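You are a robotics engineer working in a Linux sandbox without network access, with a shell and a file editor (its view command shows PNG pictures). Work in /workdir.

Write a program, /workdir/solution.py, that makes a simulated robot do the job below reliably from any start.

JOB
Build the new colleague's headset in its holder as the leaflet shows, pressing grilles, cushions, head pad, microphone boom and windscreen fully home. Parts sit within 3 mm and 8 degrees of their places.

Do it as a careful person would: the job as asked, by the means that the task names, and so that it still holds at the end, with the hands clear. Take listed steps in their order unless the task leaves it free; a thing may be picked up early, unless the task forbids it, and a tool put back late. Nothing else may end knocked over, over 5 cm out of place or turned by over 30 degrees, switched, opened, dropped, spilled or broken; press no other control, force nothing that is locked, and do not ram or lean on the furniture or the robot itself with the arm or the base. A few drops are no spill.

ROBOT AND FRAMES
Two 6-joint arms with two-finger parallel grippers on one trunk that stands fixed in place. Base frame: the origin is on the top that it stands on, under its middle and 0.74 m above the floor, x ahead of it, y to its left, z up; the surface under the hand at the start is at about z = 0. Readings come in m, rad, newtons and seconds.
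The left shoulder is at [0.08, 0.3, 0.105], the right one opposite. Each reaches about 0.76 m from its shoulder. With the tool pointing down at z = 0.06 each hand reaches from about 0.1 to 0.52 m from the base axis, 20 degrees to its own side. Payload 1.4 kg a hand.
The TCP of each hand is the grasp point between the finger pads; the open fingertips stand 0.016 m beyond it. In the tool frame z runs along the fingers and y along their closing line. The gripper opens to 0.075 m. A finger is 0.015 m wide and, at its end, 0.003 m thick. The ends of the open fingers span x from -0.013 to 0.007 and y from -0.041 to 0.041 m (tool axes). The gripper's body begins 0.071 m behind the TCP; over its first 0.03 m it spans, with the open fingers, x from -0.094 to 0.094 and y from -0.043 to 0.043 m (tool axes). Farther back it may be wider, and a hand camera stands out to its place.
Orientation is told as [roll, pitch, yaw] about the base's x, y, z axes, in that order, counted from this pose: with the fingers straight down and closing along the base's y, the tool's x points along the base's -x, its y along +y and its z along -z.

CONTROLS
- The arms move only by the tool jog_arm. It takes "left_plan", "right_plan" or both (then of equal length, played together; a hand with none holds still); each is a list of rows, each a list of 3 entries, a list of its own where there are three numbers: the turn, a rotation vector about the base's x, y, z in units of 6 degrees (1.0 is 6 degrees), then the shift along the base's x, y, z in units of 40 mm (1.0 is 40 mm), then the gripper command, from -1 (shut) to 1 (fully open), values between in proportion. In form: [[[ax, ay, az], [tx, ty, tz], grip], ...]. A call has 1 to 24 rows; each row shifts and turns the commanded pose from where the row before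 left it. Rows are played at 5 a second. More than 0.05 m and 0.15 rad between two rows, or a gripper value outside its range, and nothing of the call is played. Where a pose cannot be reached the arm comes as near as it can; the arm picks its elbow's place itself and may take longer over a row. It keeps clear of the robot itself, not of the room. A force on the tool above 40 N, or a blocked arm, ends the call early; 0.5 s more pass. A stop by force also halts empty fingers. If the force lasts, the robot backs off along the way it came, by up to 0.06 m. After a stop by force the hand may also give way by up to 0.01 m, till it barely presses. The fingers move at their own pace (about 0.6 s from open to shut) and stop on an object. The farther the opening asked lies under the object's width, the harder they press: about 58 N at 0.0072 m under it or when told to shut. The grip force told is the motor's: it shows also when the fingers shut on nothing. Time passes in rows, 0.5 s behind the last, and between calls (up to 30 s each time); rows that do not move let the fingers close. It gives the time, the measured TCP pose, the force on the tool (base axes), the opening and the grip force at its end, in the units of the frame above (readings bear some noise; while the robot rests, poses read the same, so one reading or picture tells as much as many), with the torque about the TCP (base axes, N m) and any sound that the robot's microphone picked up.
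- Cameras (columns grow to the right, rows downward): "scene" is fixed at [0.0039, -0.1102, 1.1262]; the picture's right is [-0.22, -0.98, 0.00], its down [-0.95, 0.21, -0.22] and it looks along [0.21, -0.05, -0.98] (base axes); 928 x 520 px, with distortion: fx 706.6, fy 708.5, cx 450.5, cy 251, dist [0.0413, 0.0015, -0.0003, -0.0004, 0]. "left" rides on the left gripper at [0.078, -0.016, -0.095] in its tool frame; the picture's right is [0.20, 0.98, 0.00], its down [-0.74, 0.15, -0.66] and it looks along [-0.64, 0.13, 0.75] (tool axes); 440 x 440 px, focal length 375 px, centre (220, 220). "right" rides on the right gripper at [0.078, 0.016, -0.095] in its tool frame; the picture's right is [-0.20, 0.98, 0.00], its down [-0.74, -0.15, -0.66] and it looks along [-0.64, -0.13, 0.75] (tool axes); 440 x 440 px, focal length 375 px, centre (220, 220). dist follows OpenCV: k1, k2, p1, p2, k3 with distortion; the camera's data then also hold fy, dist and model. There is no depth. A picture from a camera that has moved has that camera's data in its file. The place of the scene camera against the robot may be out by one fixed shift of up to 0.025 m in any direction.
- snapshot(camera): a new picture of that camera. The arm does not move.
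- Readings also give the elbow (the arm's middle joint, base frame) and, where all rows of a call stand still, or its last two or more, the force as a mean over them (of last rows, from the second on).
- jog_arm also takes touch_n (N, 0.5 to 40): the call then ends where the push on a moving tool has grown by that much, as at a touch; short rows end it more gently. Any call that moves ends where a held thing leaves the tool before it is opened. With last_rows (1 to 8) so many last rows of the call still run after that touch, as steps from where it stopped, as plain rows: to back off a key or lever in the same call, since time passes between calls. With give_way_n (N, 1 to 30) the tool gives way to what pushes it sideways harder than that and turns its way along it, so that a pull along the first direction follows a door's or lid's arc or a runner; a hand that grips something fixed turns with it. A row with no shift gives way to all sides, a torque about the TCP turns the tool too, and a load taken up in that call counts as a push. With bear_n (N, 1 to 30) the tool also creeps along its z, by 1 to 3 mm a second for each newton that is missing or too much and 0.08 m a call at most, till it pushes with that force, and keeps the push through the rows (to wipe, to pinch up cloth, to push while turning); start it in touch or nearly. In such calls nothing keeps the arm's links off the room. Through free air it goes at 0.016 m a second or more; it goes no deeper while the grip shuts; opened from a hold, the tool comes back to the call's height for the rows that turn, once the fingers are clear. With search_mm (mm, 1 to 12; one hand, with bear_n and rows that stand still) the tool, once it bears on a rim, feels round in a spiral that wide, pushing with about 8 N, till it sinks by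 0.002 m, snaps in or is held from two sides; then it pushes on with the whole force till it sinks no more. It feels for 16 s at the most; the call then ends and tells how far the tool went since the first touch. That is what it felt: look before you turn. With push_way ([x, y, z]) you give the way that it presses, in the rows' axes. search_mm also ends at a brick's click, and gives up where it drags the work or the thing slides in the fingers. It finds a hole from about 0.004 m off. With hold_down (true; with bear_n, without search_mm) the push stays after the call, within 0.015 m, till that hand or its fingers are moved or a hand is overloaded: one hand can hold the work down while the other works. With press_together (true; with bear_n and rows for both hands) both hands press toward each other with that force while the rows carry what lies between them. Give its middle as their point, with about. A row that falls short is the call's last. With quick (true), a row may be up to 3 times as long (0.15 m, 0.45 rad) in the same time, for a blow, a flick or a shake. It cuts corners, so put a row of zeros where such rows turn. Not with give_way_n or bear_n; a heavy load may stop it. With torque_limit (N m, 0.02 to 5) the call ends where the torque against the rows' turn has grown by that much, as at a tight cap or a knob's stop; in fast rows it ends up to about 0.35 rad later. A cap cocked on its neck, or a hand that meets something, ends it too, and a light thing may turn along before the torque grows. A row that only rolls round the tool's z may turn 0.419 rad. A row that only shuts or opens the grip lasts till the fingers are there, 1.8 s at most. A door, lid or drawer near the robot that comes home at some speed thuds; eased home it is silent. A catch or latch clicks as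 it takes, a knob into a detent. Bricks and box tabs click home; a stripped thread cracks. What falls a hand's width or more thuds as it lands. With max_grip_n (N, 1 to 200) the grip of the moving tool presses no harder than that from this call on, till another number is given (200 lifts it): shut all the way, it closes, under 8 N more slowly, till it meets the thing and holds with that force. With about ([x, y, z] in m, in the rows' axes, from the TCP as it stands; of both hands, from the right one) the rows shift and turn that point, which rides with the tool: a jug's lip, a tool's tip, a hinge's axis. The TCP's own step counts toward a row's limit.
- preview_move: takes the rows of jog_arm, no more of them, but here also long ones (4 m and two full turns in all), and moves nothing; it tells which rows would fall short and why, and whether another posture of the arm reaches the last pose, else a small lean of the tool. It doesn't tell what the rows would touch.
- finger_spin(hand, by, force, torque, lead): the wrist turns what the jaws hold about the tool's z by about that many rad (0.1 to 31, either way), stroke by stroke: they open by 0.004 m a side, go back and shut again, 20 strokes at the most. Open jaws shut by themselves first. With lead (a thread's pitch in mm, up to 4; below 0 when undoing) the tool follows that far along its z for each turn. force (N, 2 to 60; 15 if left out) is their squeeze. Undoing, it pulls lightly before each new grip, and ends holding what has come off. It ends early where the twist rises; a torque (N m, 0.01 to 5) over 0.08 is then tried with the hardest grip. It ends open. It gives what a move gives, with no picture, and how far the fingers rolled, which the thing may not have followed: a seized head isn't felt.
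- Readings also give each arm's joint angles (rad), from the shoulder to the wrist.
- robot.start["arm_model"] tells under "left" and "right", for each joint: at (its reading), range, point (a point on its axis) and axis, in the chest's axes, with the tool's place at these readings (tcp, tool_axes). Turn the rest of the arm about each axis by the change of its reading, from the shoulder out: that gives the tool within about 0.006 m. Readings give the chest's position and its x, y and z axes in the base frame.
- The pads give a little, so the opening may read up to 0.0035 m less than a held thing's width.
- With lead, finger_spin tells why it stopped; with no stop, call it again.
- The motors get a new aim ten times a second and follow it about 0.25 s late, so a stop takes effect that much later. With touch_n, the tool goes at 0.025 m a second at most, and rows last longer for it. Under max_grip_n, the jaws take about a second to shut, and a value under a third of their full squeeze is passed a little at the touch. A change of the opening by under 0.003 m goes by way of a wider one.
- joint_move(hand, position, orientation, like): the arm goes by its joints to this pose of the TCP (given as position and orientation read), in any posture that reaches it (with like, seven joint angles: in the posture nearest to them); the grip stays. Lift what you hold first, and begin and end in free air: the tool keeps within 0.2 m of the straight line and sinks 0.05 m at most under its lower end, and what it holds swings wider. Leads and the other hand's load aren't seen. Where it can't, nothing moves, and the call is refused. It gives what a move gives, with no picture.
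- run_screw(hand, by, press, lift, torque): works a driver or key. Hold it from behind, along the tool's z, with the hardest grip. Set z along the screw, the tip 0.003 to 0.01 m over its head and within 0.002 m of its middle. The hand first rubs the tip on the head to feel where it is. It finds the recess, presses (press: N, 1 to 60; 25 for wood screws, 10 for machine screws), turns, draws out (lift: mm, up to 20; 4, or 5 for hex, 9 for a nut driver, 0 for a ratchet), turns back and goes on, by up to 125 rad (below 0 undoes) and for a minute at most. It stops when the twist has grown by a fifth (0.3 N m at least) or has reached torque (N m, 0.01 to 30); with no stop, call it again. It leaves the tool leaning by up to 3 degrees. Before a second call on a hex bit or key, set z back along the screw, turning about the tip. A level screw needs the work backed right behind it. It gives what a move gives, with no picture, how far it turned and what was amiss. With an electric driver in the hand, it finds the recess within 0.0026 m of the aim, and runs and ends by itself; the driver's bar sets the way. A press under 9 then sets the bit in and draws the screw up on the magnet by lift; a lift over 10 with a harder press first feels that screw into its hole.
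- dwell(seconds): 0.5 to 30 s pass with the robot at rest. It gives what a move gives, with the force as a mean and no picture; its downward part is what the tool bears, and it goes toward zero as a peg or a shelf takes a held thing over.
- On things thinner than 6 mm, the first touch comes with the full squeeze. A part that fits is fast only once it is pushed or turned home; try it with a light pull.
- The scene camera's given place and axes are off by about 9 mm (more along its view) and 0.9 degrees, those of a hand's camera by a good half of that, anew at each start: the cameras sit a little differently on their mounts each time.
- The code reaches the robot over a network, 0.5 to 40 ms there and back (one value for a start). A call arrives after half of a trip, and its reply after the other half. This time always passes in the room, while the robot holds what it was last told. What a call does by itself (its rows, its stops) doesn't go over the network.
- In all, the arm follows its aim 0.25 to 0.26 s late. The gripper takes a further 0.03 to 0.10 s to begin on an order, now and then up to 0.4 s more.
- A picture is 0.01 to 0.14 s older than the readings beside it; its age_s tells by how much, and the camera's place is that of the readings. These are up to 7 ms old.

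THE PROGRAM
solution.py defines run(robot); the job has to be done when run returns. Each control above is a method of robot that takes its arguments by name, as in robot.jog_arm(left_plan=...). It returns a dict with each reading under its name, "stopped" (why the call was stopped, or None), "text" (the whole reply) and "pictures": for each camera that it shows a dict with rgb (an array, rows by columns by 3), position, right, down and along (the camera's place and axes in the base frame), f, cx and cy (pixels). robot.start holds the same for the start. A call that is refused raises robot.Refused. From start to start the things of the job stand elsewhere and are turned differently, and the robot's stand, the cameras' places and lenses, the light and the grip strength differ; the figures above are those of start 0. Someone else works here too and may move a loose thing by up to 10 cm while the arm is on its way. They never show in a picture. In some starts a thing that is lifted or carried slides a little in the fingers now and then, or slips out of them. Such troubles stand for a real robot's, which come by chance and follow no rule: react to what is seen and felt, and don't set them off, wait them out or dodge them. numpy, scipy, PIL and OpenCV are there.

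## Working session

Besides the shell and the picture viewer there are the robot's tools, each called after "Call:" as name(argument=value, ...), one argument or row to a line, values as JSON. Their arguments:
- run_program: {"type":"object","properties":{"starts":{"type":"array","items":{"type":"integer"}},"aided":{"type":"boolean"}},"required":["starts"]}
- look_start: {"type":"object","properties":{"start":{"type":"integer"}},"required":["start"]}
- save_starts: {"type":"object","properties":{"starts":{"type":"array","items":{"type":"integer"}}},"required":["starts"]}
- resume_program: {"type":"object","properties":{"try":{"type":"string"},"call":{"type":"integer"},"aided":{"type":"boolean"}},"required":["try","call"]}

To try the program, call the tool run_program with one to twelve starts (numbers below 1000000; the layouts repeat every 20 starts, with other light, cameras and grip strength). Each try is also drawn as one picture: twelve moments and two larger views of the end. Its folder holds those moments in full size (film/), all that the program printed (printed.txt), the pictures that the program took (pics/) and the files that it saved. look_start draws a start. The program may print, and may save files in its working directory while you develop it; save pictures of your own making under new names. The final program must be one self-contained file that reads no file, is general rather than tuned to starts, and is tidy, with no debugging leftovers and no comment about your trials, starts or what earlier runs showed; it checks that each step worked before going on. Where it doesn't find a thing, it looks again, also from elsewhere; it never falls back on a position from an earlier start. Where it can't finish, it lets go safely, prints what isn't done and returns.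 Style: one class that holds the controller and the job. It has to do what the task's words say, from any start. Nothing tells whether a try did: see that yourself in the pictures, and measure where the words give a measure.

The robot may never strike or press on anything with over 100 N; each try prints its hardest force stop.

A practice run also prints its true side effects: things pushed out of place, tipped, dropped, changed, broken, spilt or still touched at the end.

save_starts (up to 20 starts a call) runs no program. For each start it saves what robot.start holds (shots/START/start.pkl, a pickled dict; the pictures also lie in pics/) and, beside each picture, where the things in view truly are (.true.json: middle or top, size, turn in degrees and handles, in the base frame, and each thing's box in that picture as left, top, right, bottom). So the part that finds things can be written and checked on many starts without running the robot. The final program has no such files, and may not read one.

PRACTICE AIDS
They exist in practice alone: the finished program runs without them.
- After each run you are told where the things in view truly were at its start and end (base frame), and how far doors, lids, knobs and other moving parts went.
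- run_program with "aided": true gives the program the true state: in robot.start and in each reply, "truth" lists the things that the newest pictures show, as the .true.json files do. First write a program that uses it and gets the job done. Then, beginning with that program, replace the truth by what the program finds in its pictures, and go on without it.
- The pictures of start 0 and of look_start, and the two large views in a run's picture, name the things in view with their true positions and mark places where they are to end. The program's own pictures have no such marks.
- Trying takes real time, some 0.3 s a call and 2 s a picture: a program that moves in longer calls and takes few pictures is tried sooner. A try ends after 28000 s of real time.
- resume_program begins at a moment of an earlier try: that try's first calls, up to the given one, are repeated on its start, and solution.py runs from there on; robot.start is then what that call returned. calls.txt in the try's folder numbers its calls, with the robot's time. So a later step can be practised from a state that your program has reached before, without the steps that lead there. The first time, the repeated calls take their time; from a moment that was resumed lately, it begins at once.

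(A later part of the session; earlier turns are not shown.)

View /workdir/v/s144.png

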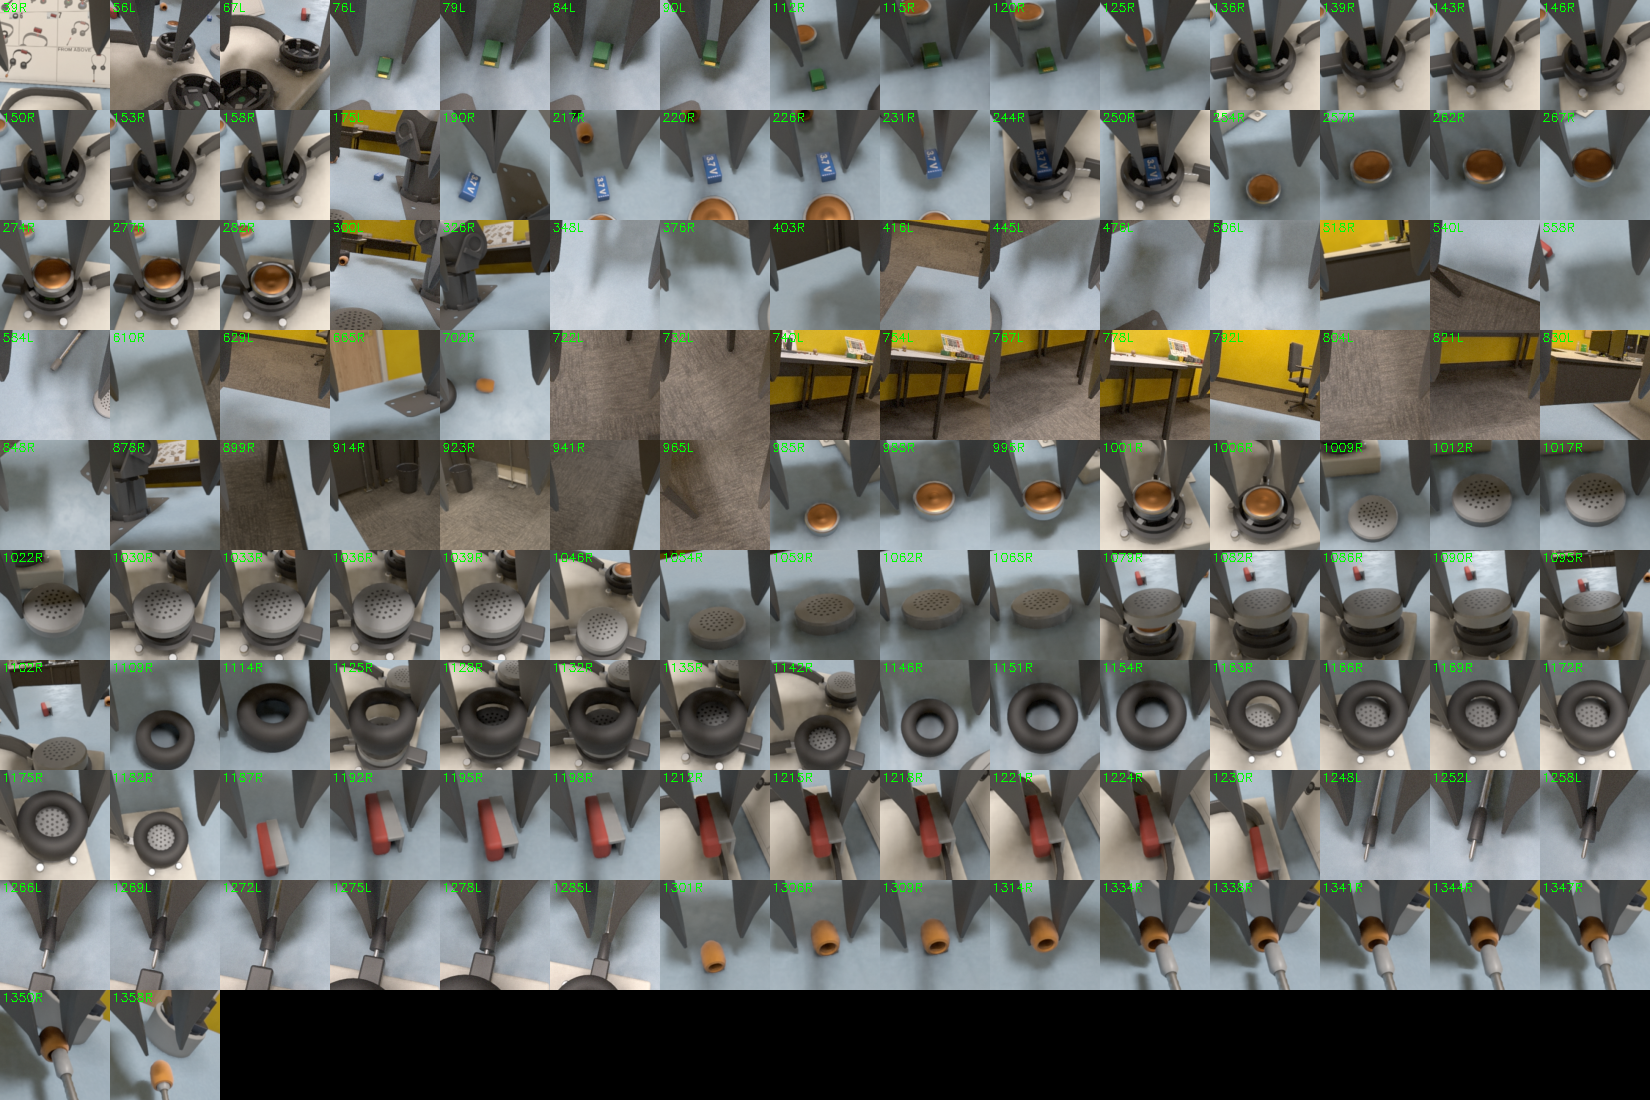

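View /workdir/v/s143.png

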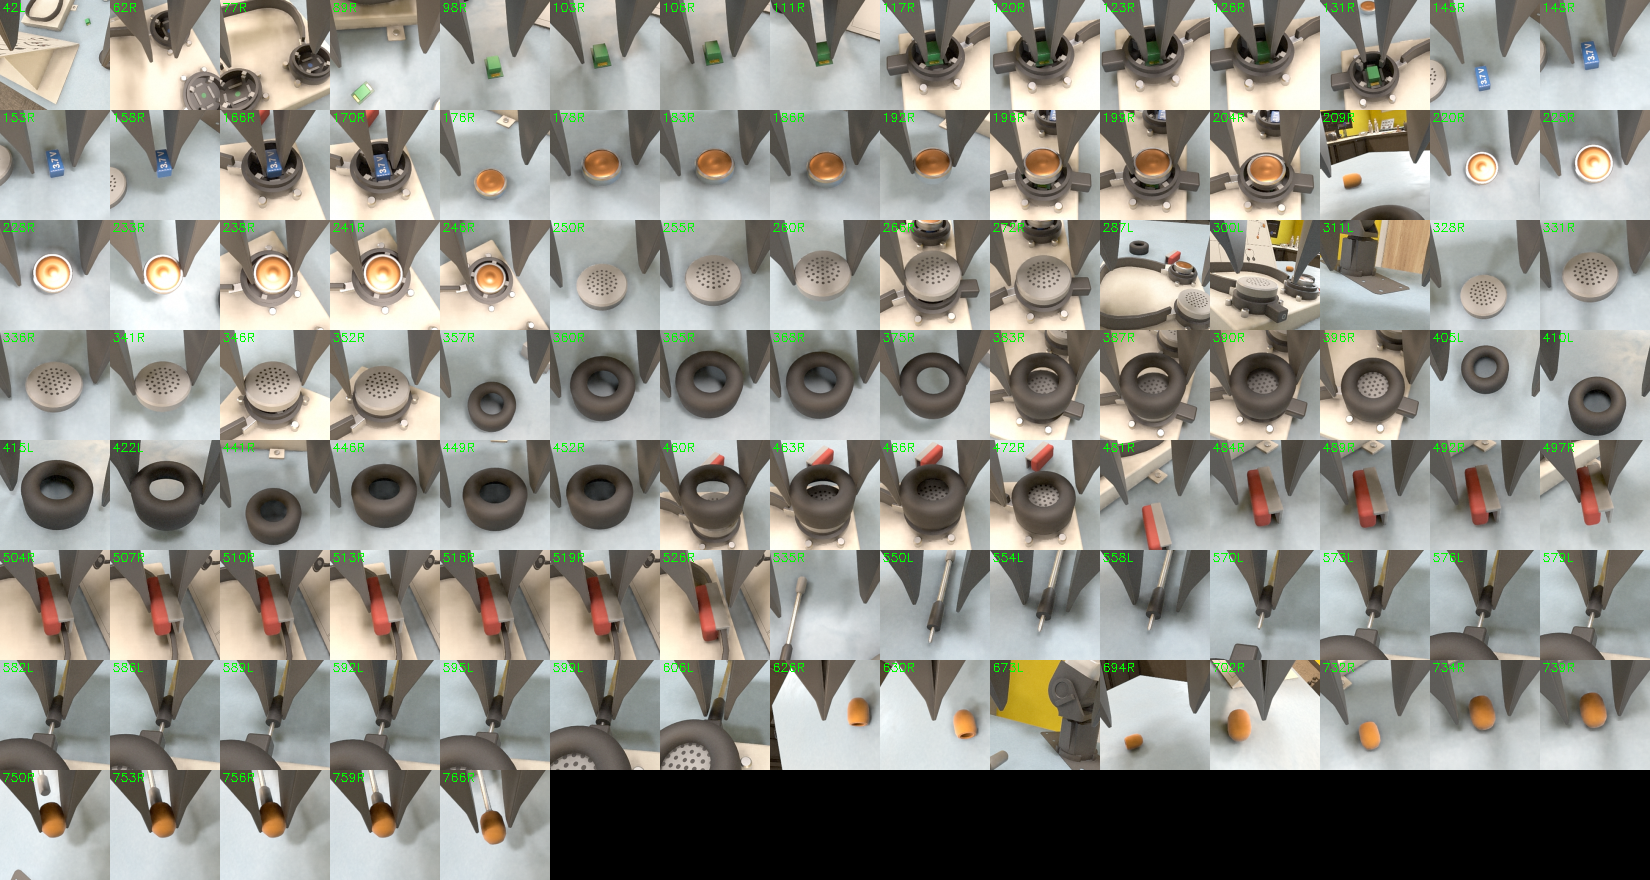

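View /workdir/v/s137.png

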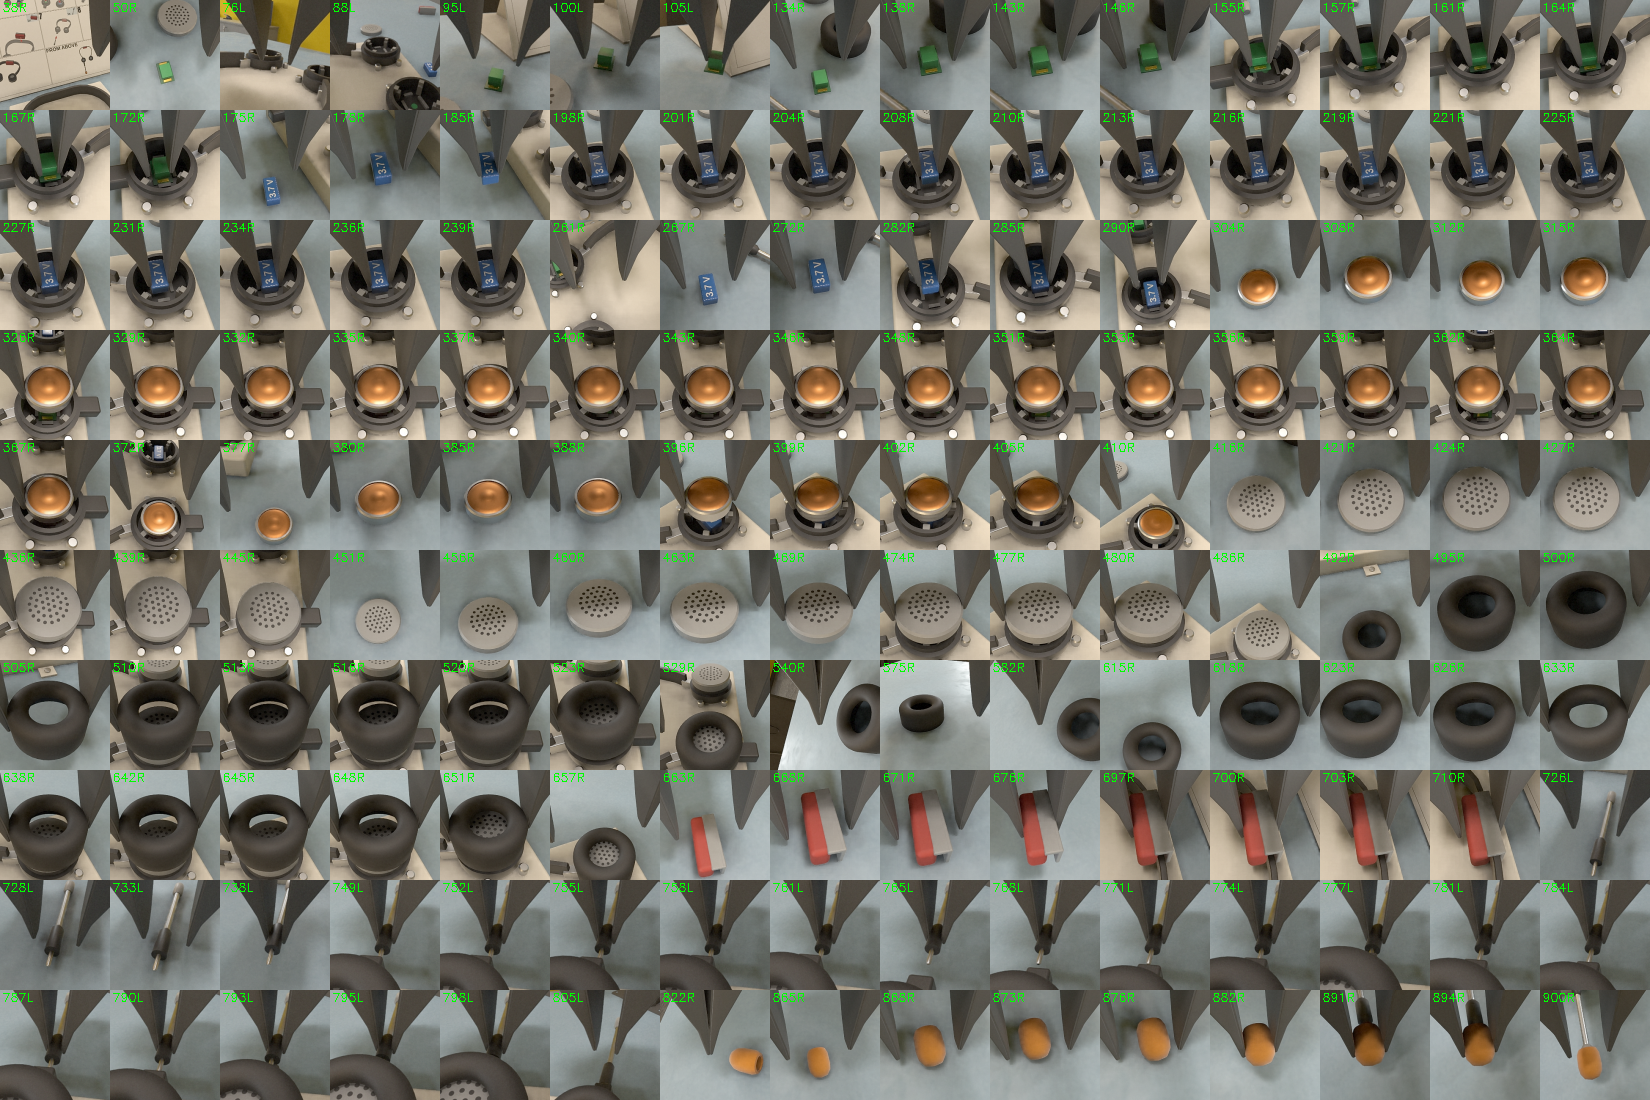

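View /workdir/v/s136.png

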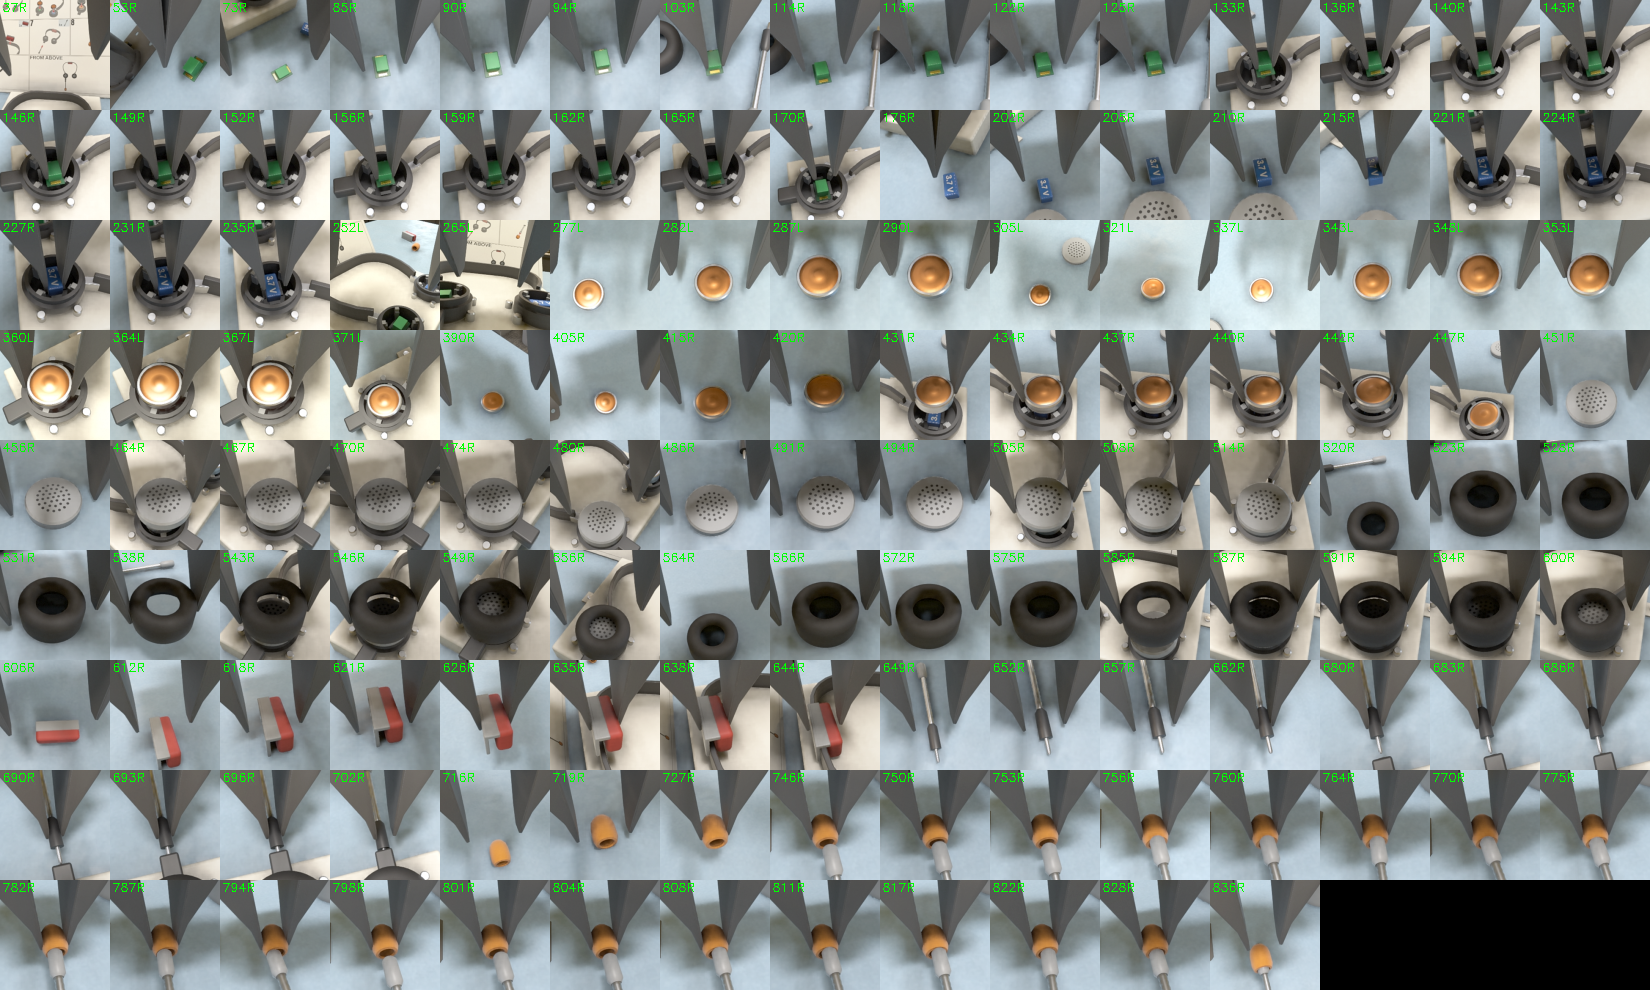

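View /workdir/v/s145.png

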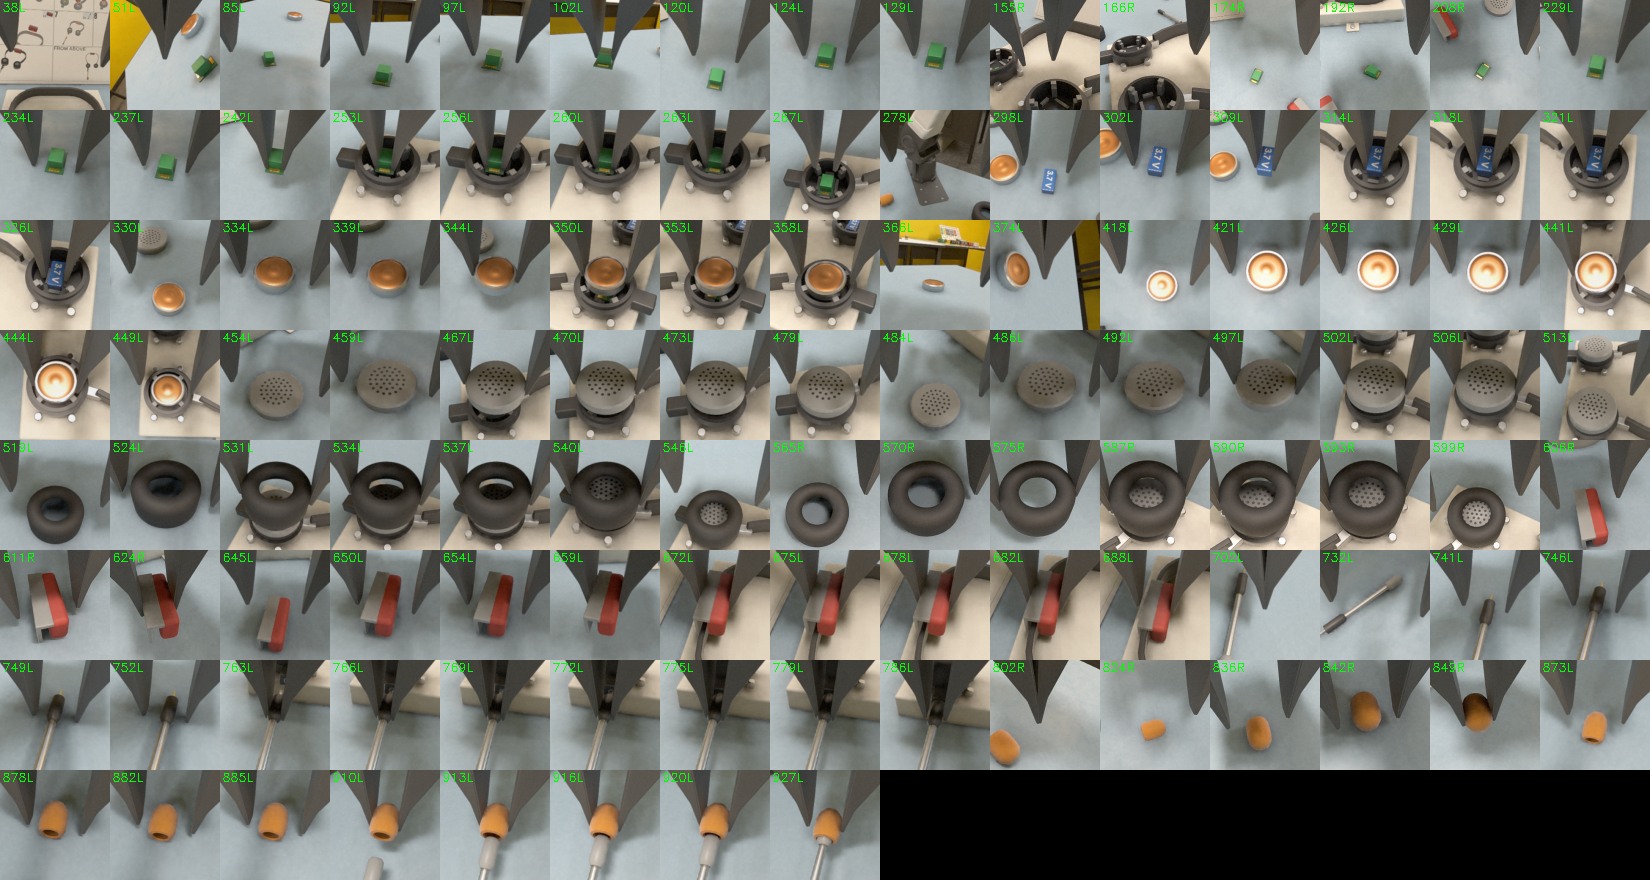

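View /workdir/v/s138.png

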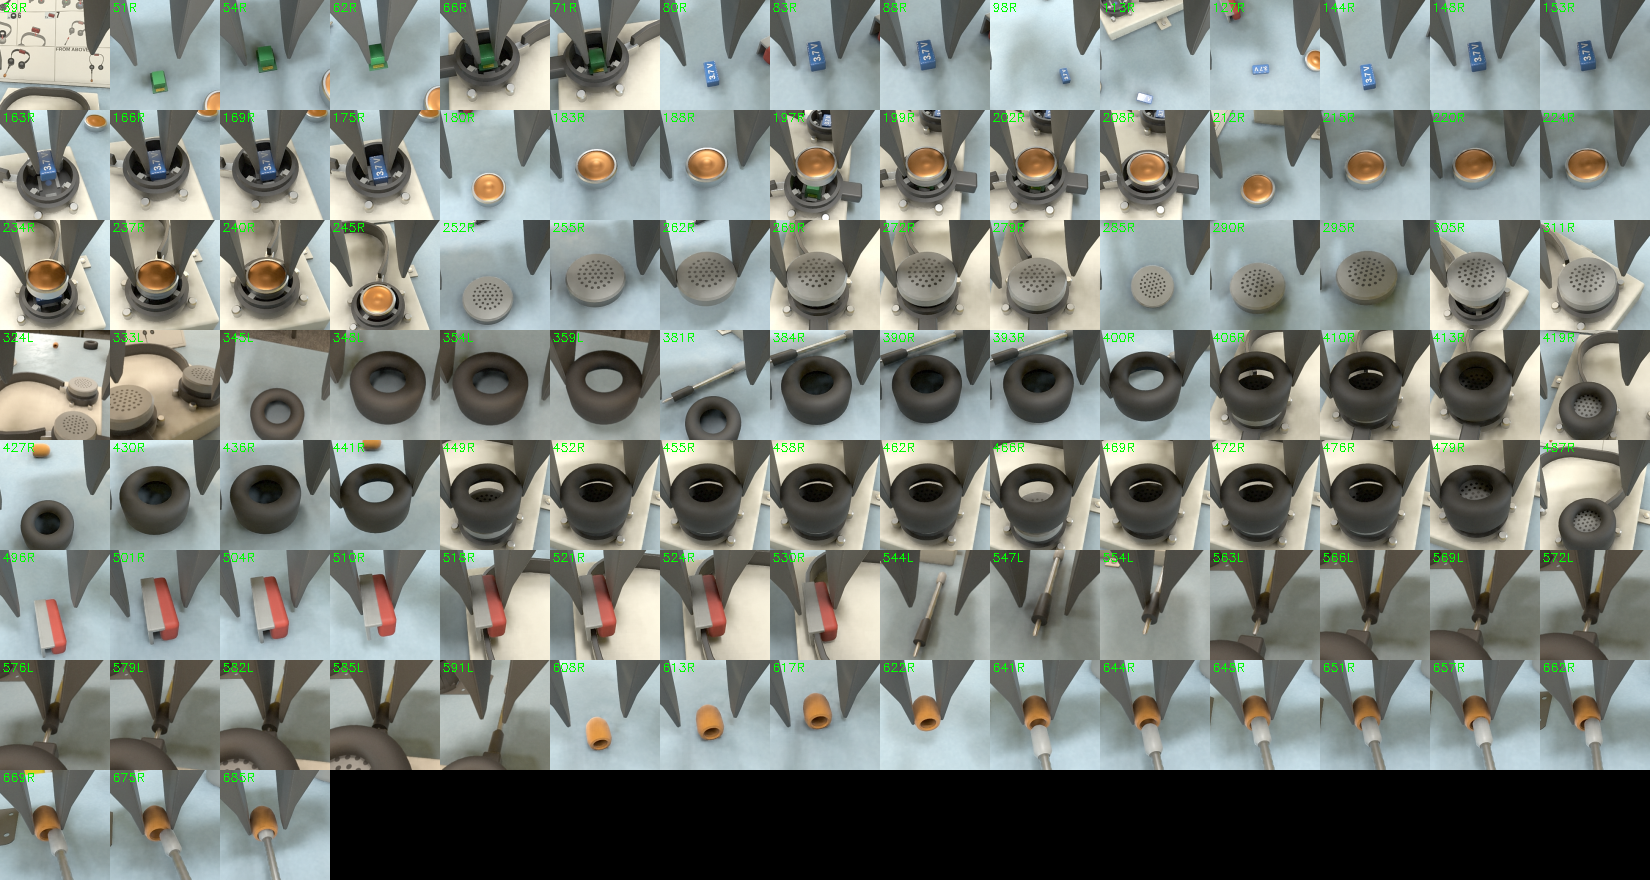

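View /workdir/v/s139.png

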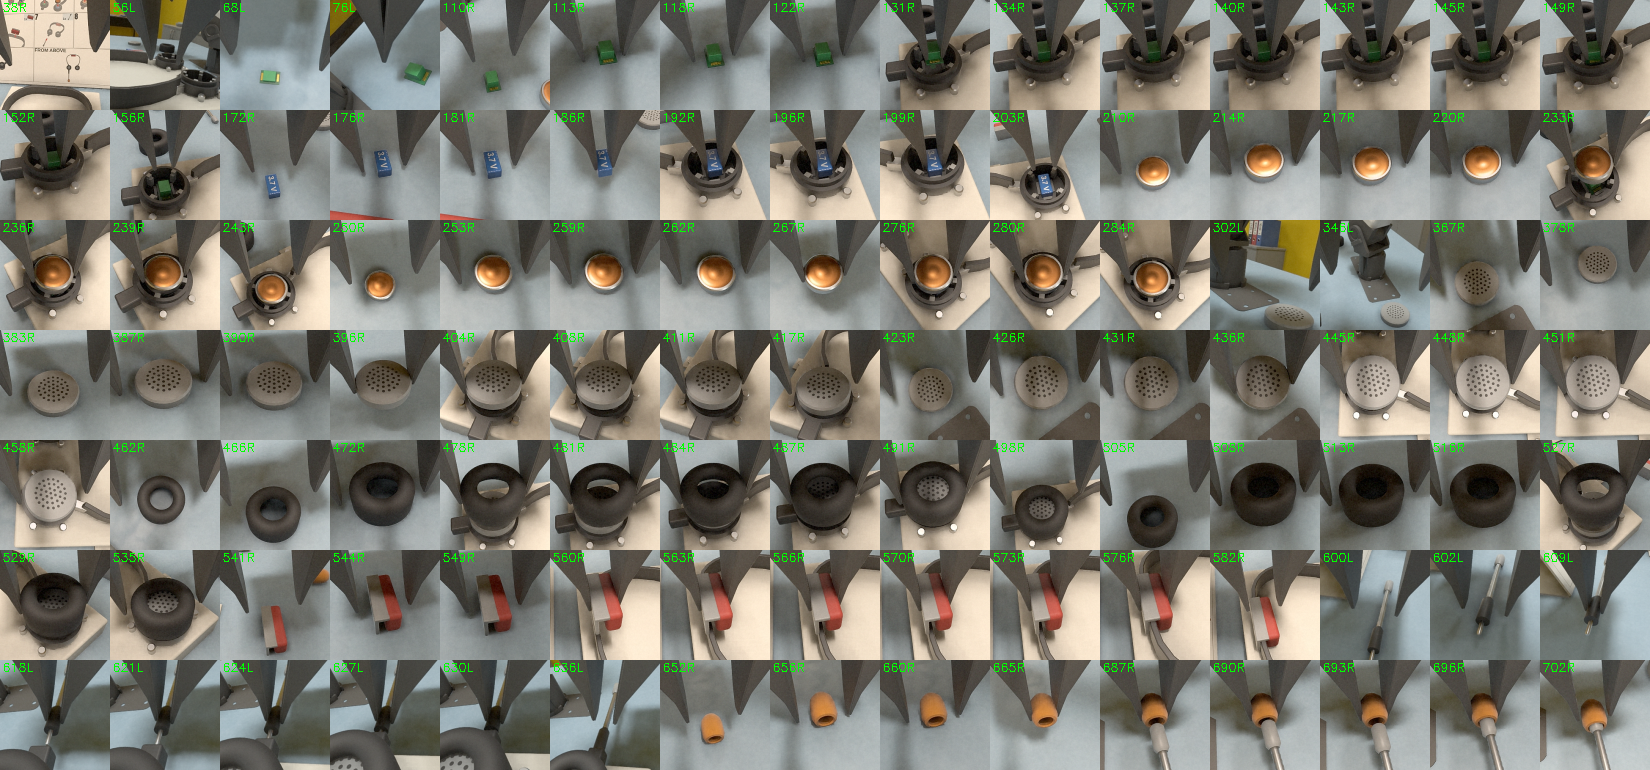

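View /workdir/v/s140.png

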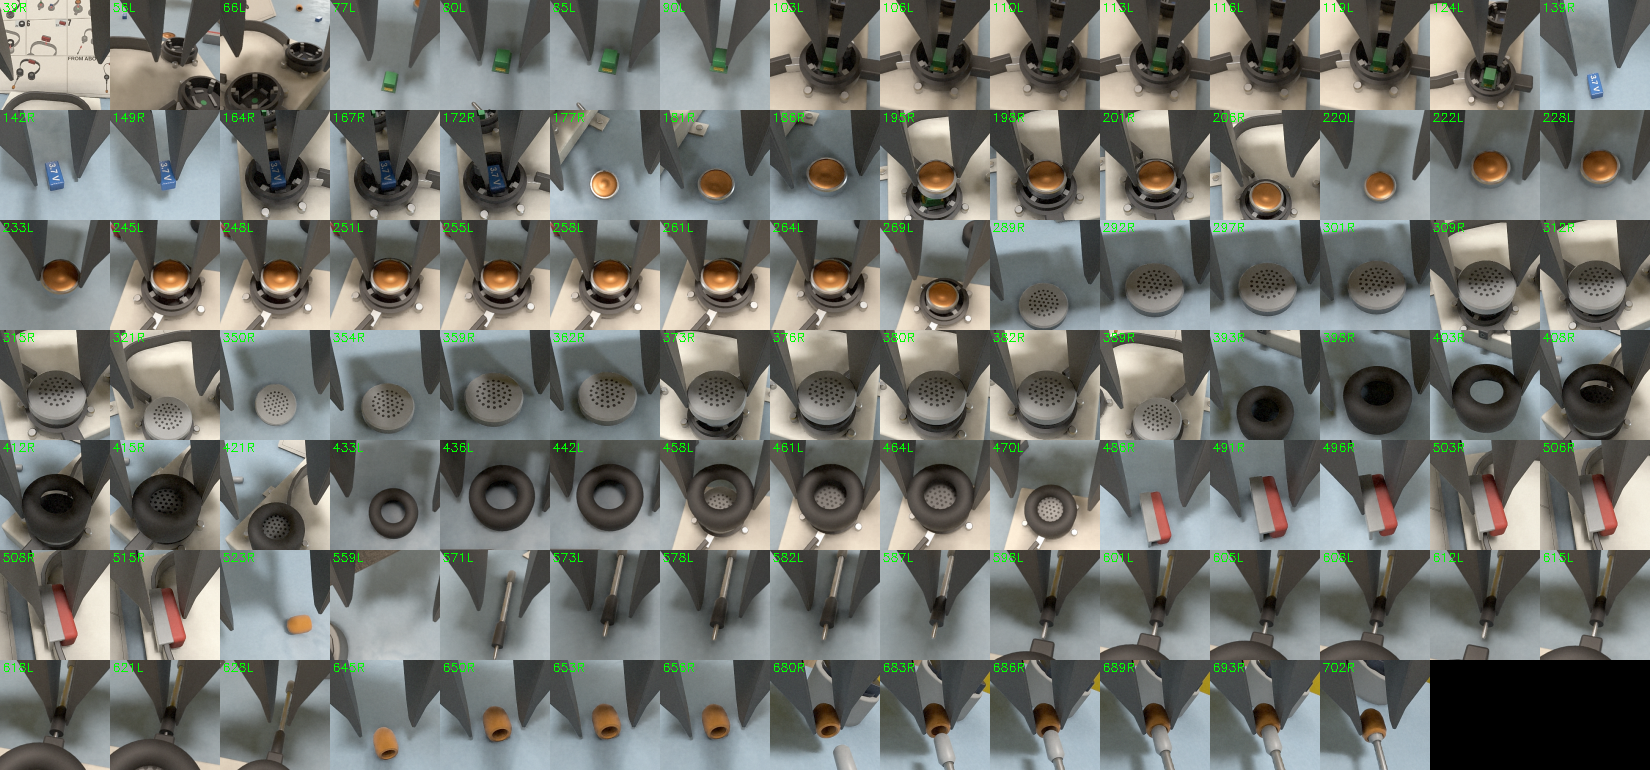

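View /workdir/v/s141.png

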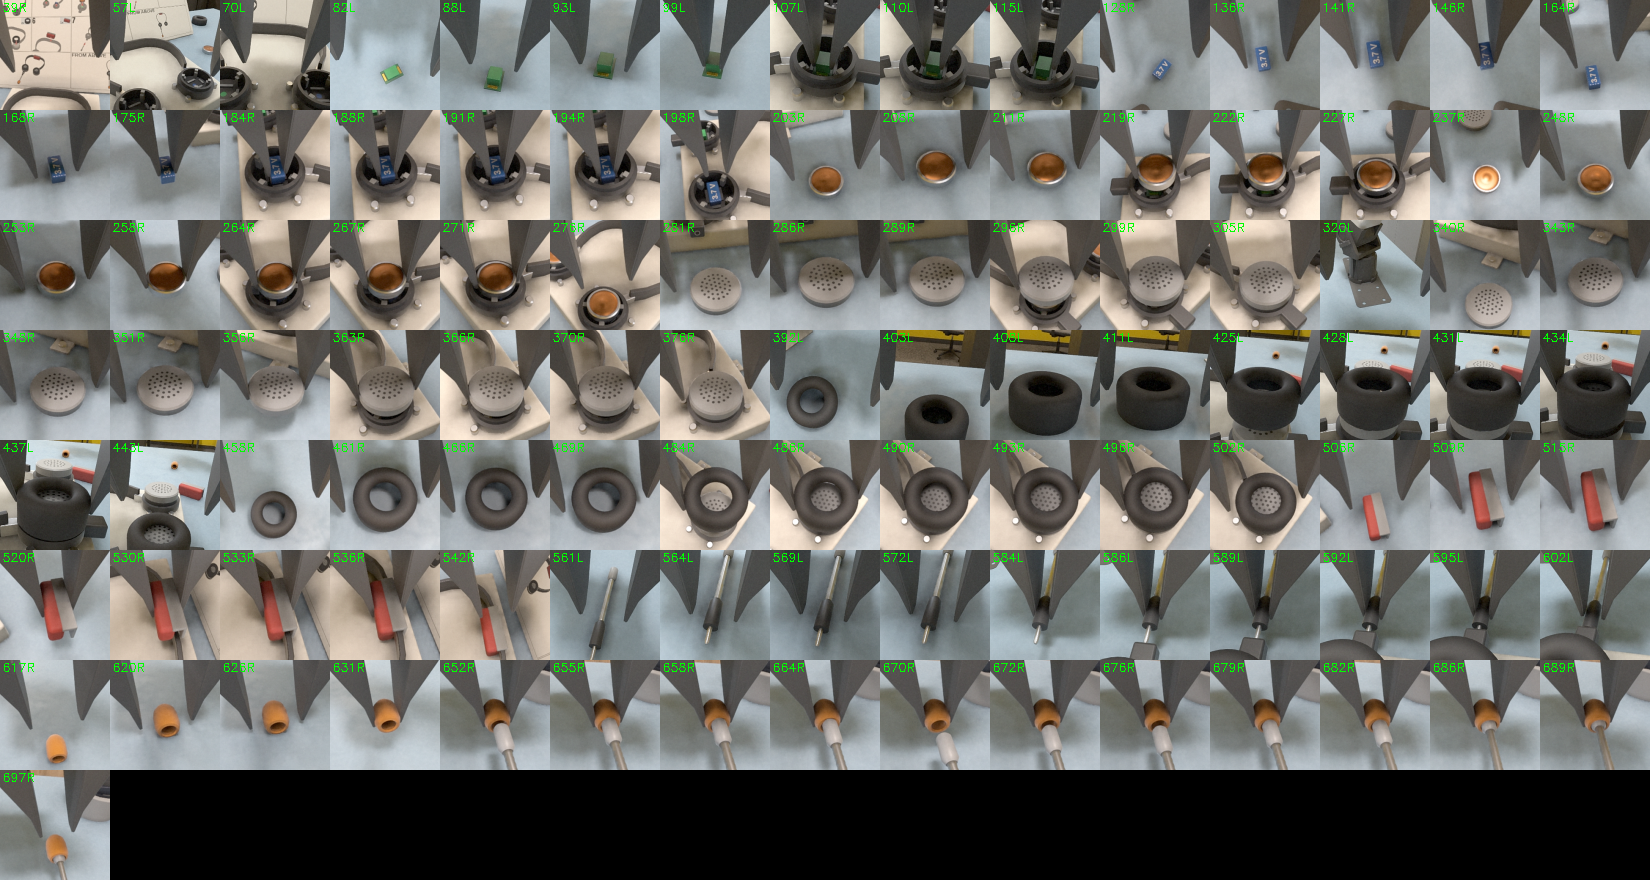

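View /workdir/v/s142.png

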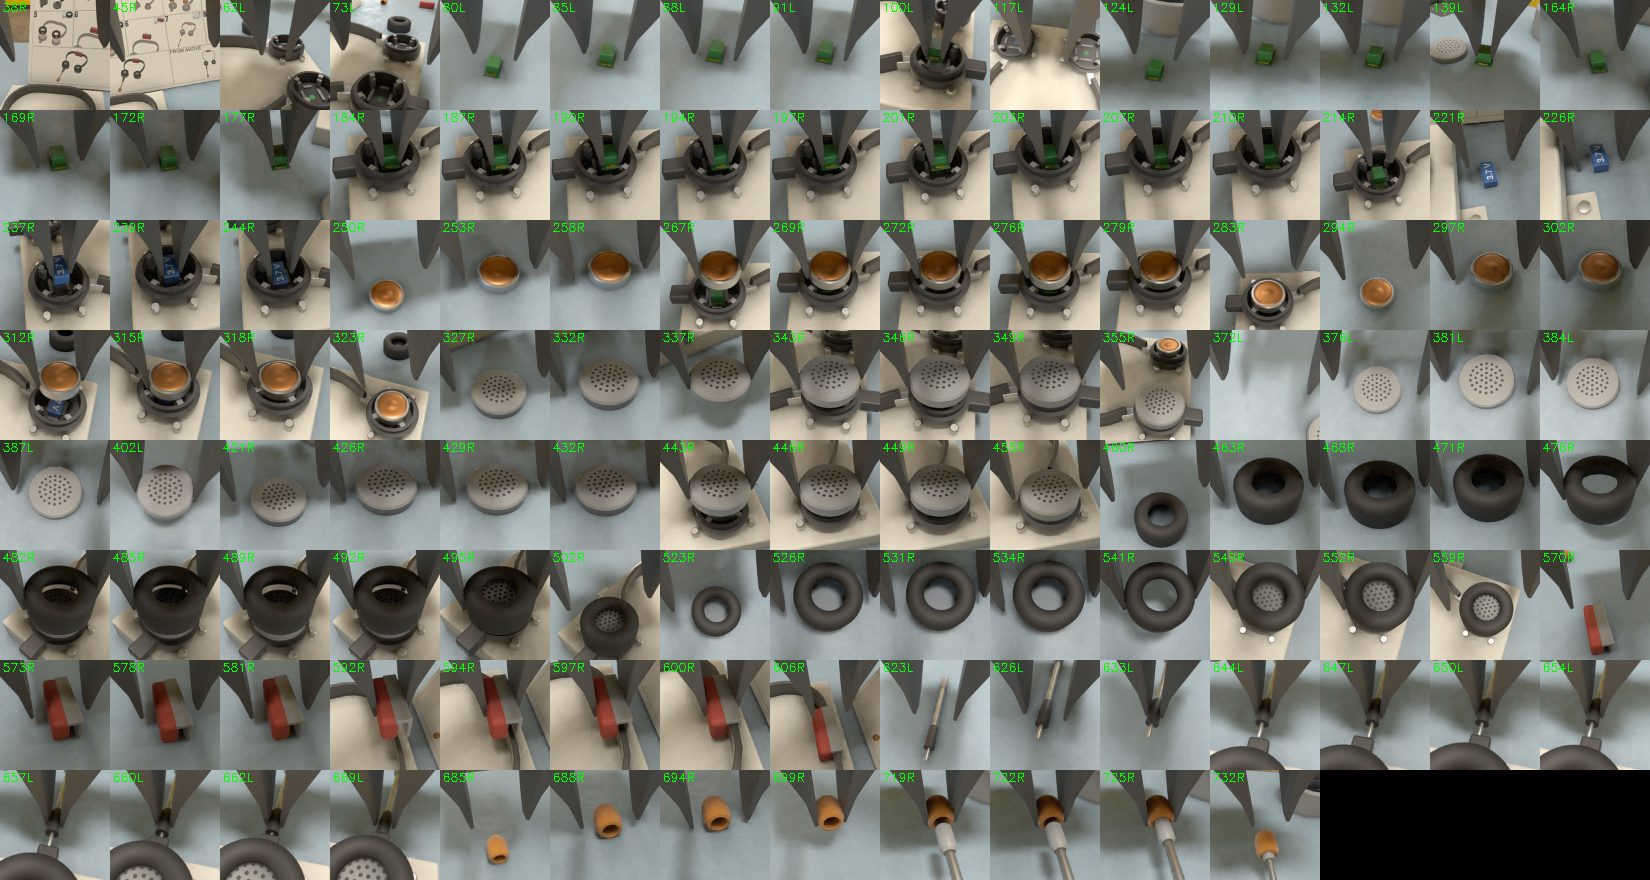

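```bash
cd /workdir && ls src; grep -n "    def " solution.py | sed -n 40,100p | cut -c1-110
```

```text
1_geometry.py
2_shapes.py
3_pictures.py
4_control.py
5_seeing.py
6_handling.py
7_building.py
9_run.py
1167:    def press(self, arm, T, point, force):
1175:    def relax(self, arm):
1179:    def feel_table(self, arm):
1195:    def picture(self, camera):
1200:    def overview(self, view=None):
1208:    def look(self, arm):
1214:    def blank_fingers(self, arm, view):
1218:    def outlooks(self, arm, point, span, yaws=np.radians(ANY_TURN[::2]), floor=0.04):
1233:    def look_from(self, arm, poses, cost):
1239:    def arms_in(self, view, arm=None):
1251:    def blank_known(self, view, arm=None):
1264:    def blank_before(self, view, kind, T):
1274:    def assembly(self):
1285:    def spot_holder(self, view, cells, yaws):
1294:    def see_holder(self, arm, view):
1296:        def seen_as(x):
1310:    def see_fingers(self, arm, view):
1319:    def calibrate(self, arm):
1335:    def leaflet_fits(self, view):
1348:    def find_leaflet(self, arm):
1360:    def survey(self, view, arm=None):
1390:    def wanted(self):
1393:    def find_holder(self, view):
1402:    def get_bearings(self):
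1429:    def glance(self, point, span):
1440:    def prepare(self, arm):
1444:    def find(self, kind):
1464:    def nearby(self, kind, T, reach):
1467:    def strike_off(self, parts):
1470:    def search(self):
1483:    def miss(self, kind, point):
1488:    def look_around(self, point, span):
1506:    def locate(self, kind, point, reach, views, guesses):
1528:    def rummage(self, kind, T, reach):
1546:    def radii(self, points):
1550:    def around(self, part):
1554:    def reach(self, arm, kind, T, opening, solids, back=0.04 * UP, grips=None, lean=np.pi / 2):
1562:    def reach_seat(self, arm, step, grips=None):
1572:    def takes(self, kind, T, solids):
1576:    def cheapest(self, cost, part, place=None):
1580:    def plan(self, part, onward):
1592:    def free_places(self, kind, arm, solids):
1604:    def rakes(self, part, angle):
1619:    def plan_drag(self, part):
1646:    def plan_salvage(self, part):
1663:    def tipped_places(self, arm):
1682:    def see_part(self, arm, kind):
1689:    def see_held(self, arm, view):
1691:        def seen_as(x):
1703:    def hover(self, arm, T, opening):
1713:    def still_there(self, arm, part):
1731:    def drag(self, part):
1748:    def pick(self, arm, part, grip):
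1762:    def salvage(self, part):
1784:    def grasp(self, arm, kind, grip, caught):
1812:    def release_width(self, arm):
1815:    def let_go(self, arm, opening):
1820:    def put_down(self, arm, places):
1838:    def empty_hands(self):
1843:    def follow_drop(self, arm):
1853:    def fetch(self, step, noise):
```

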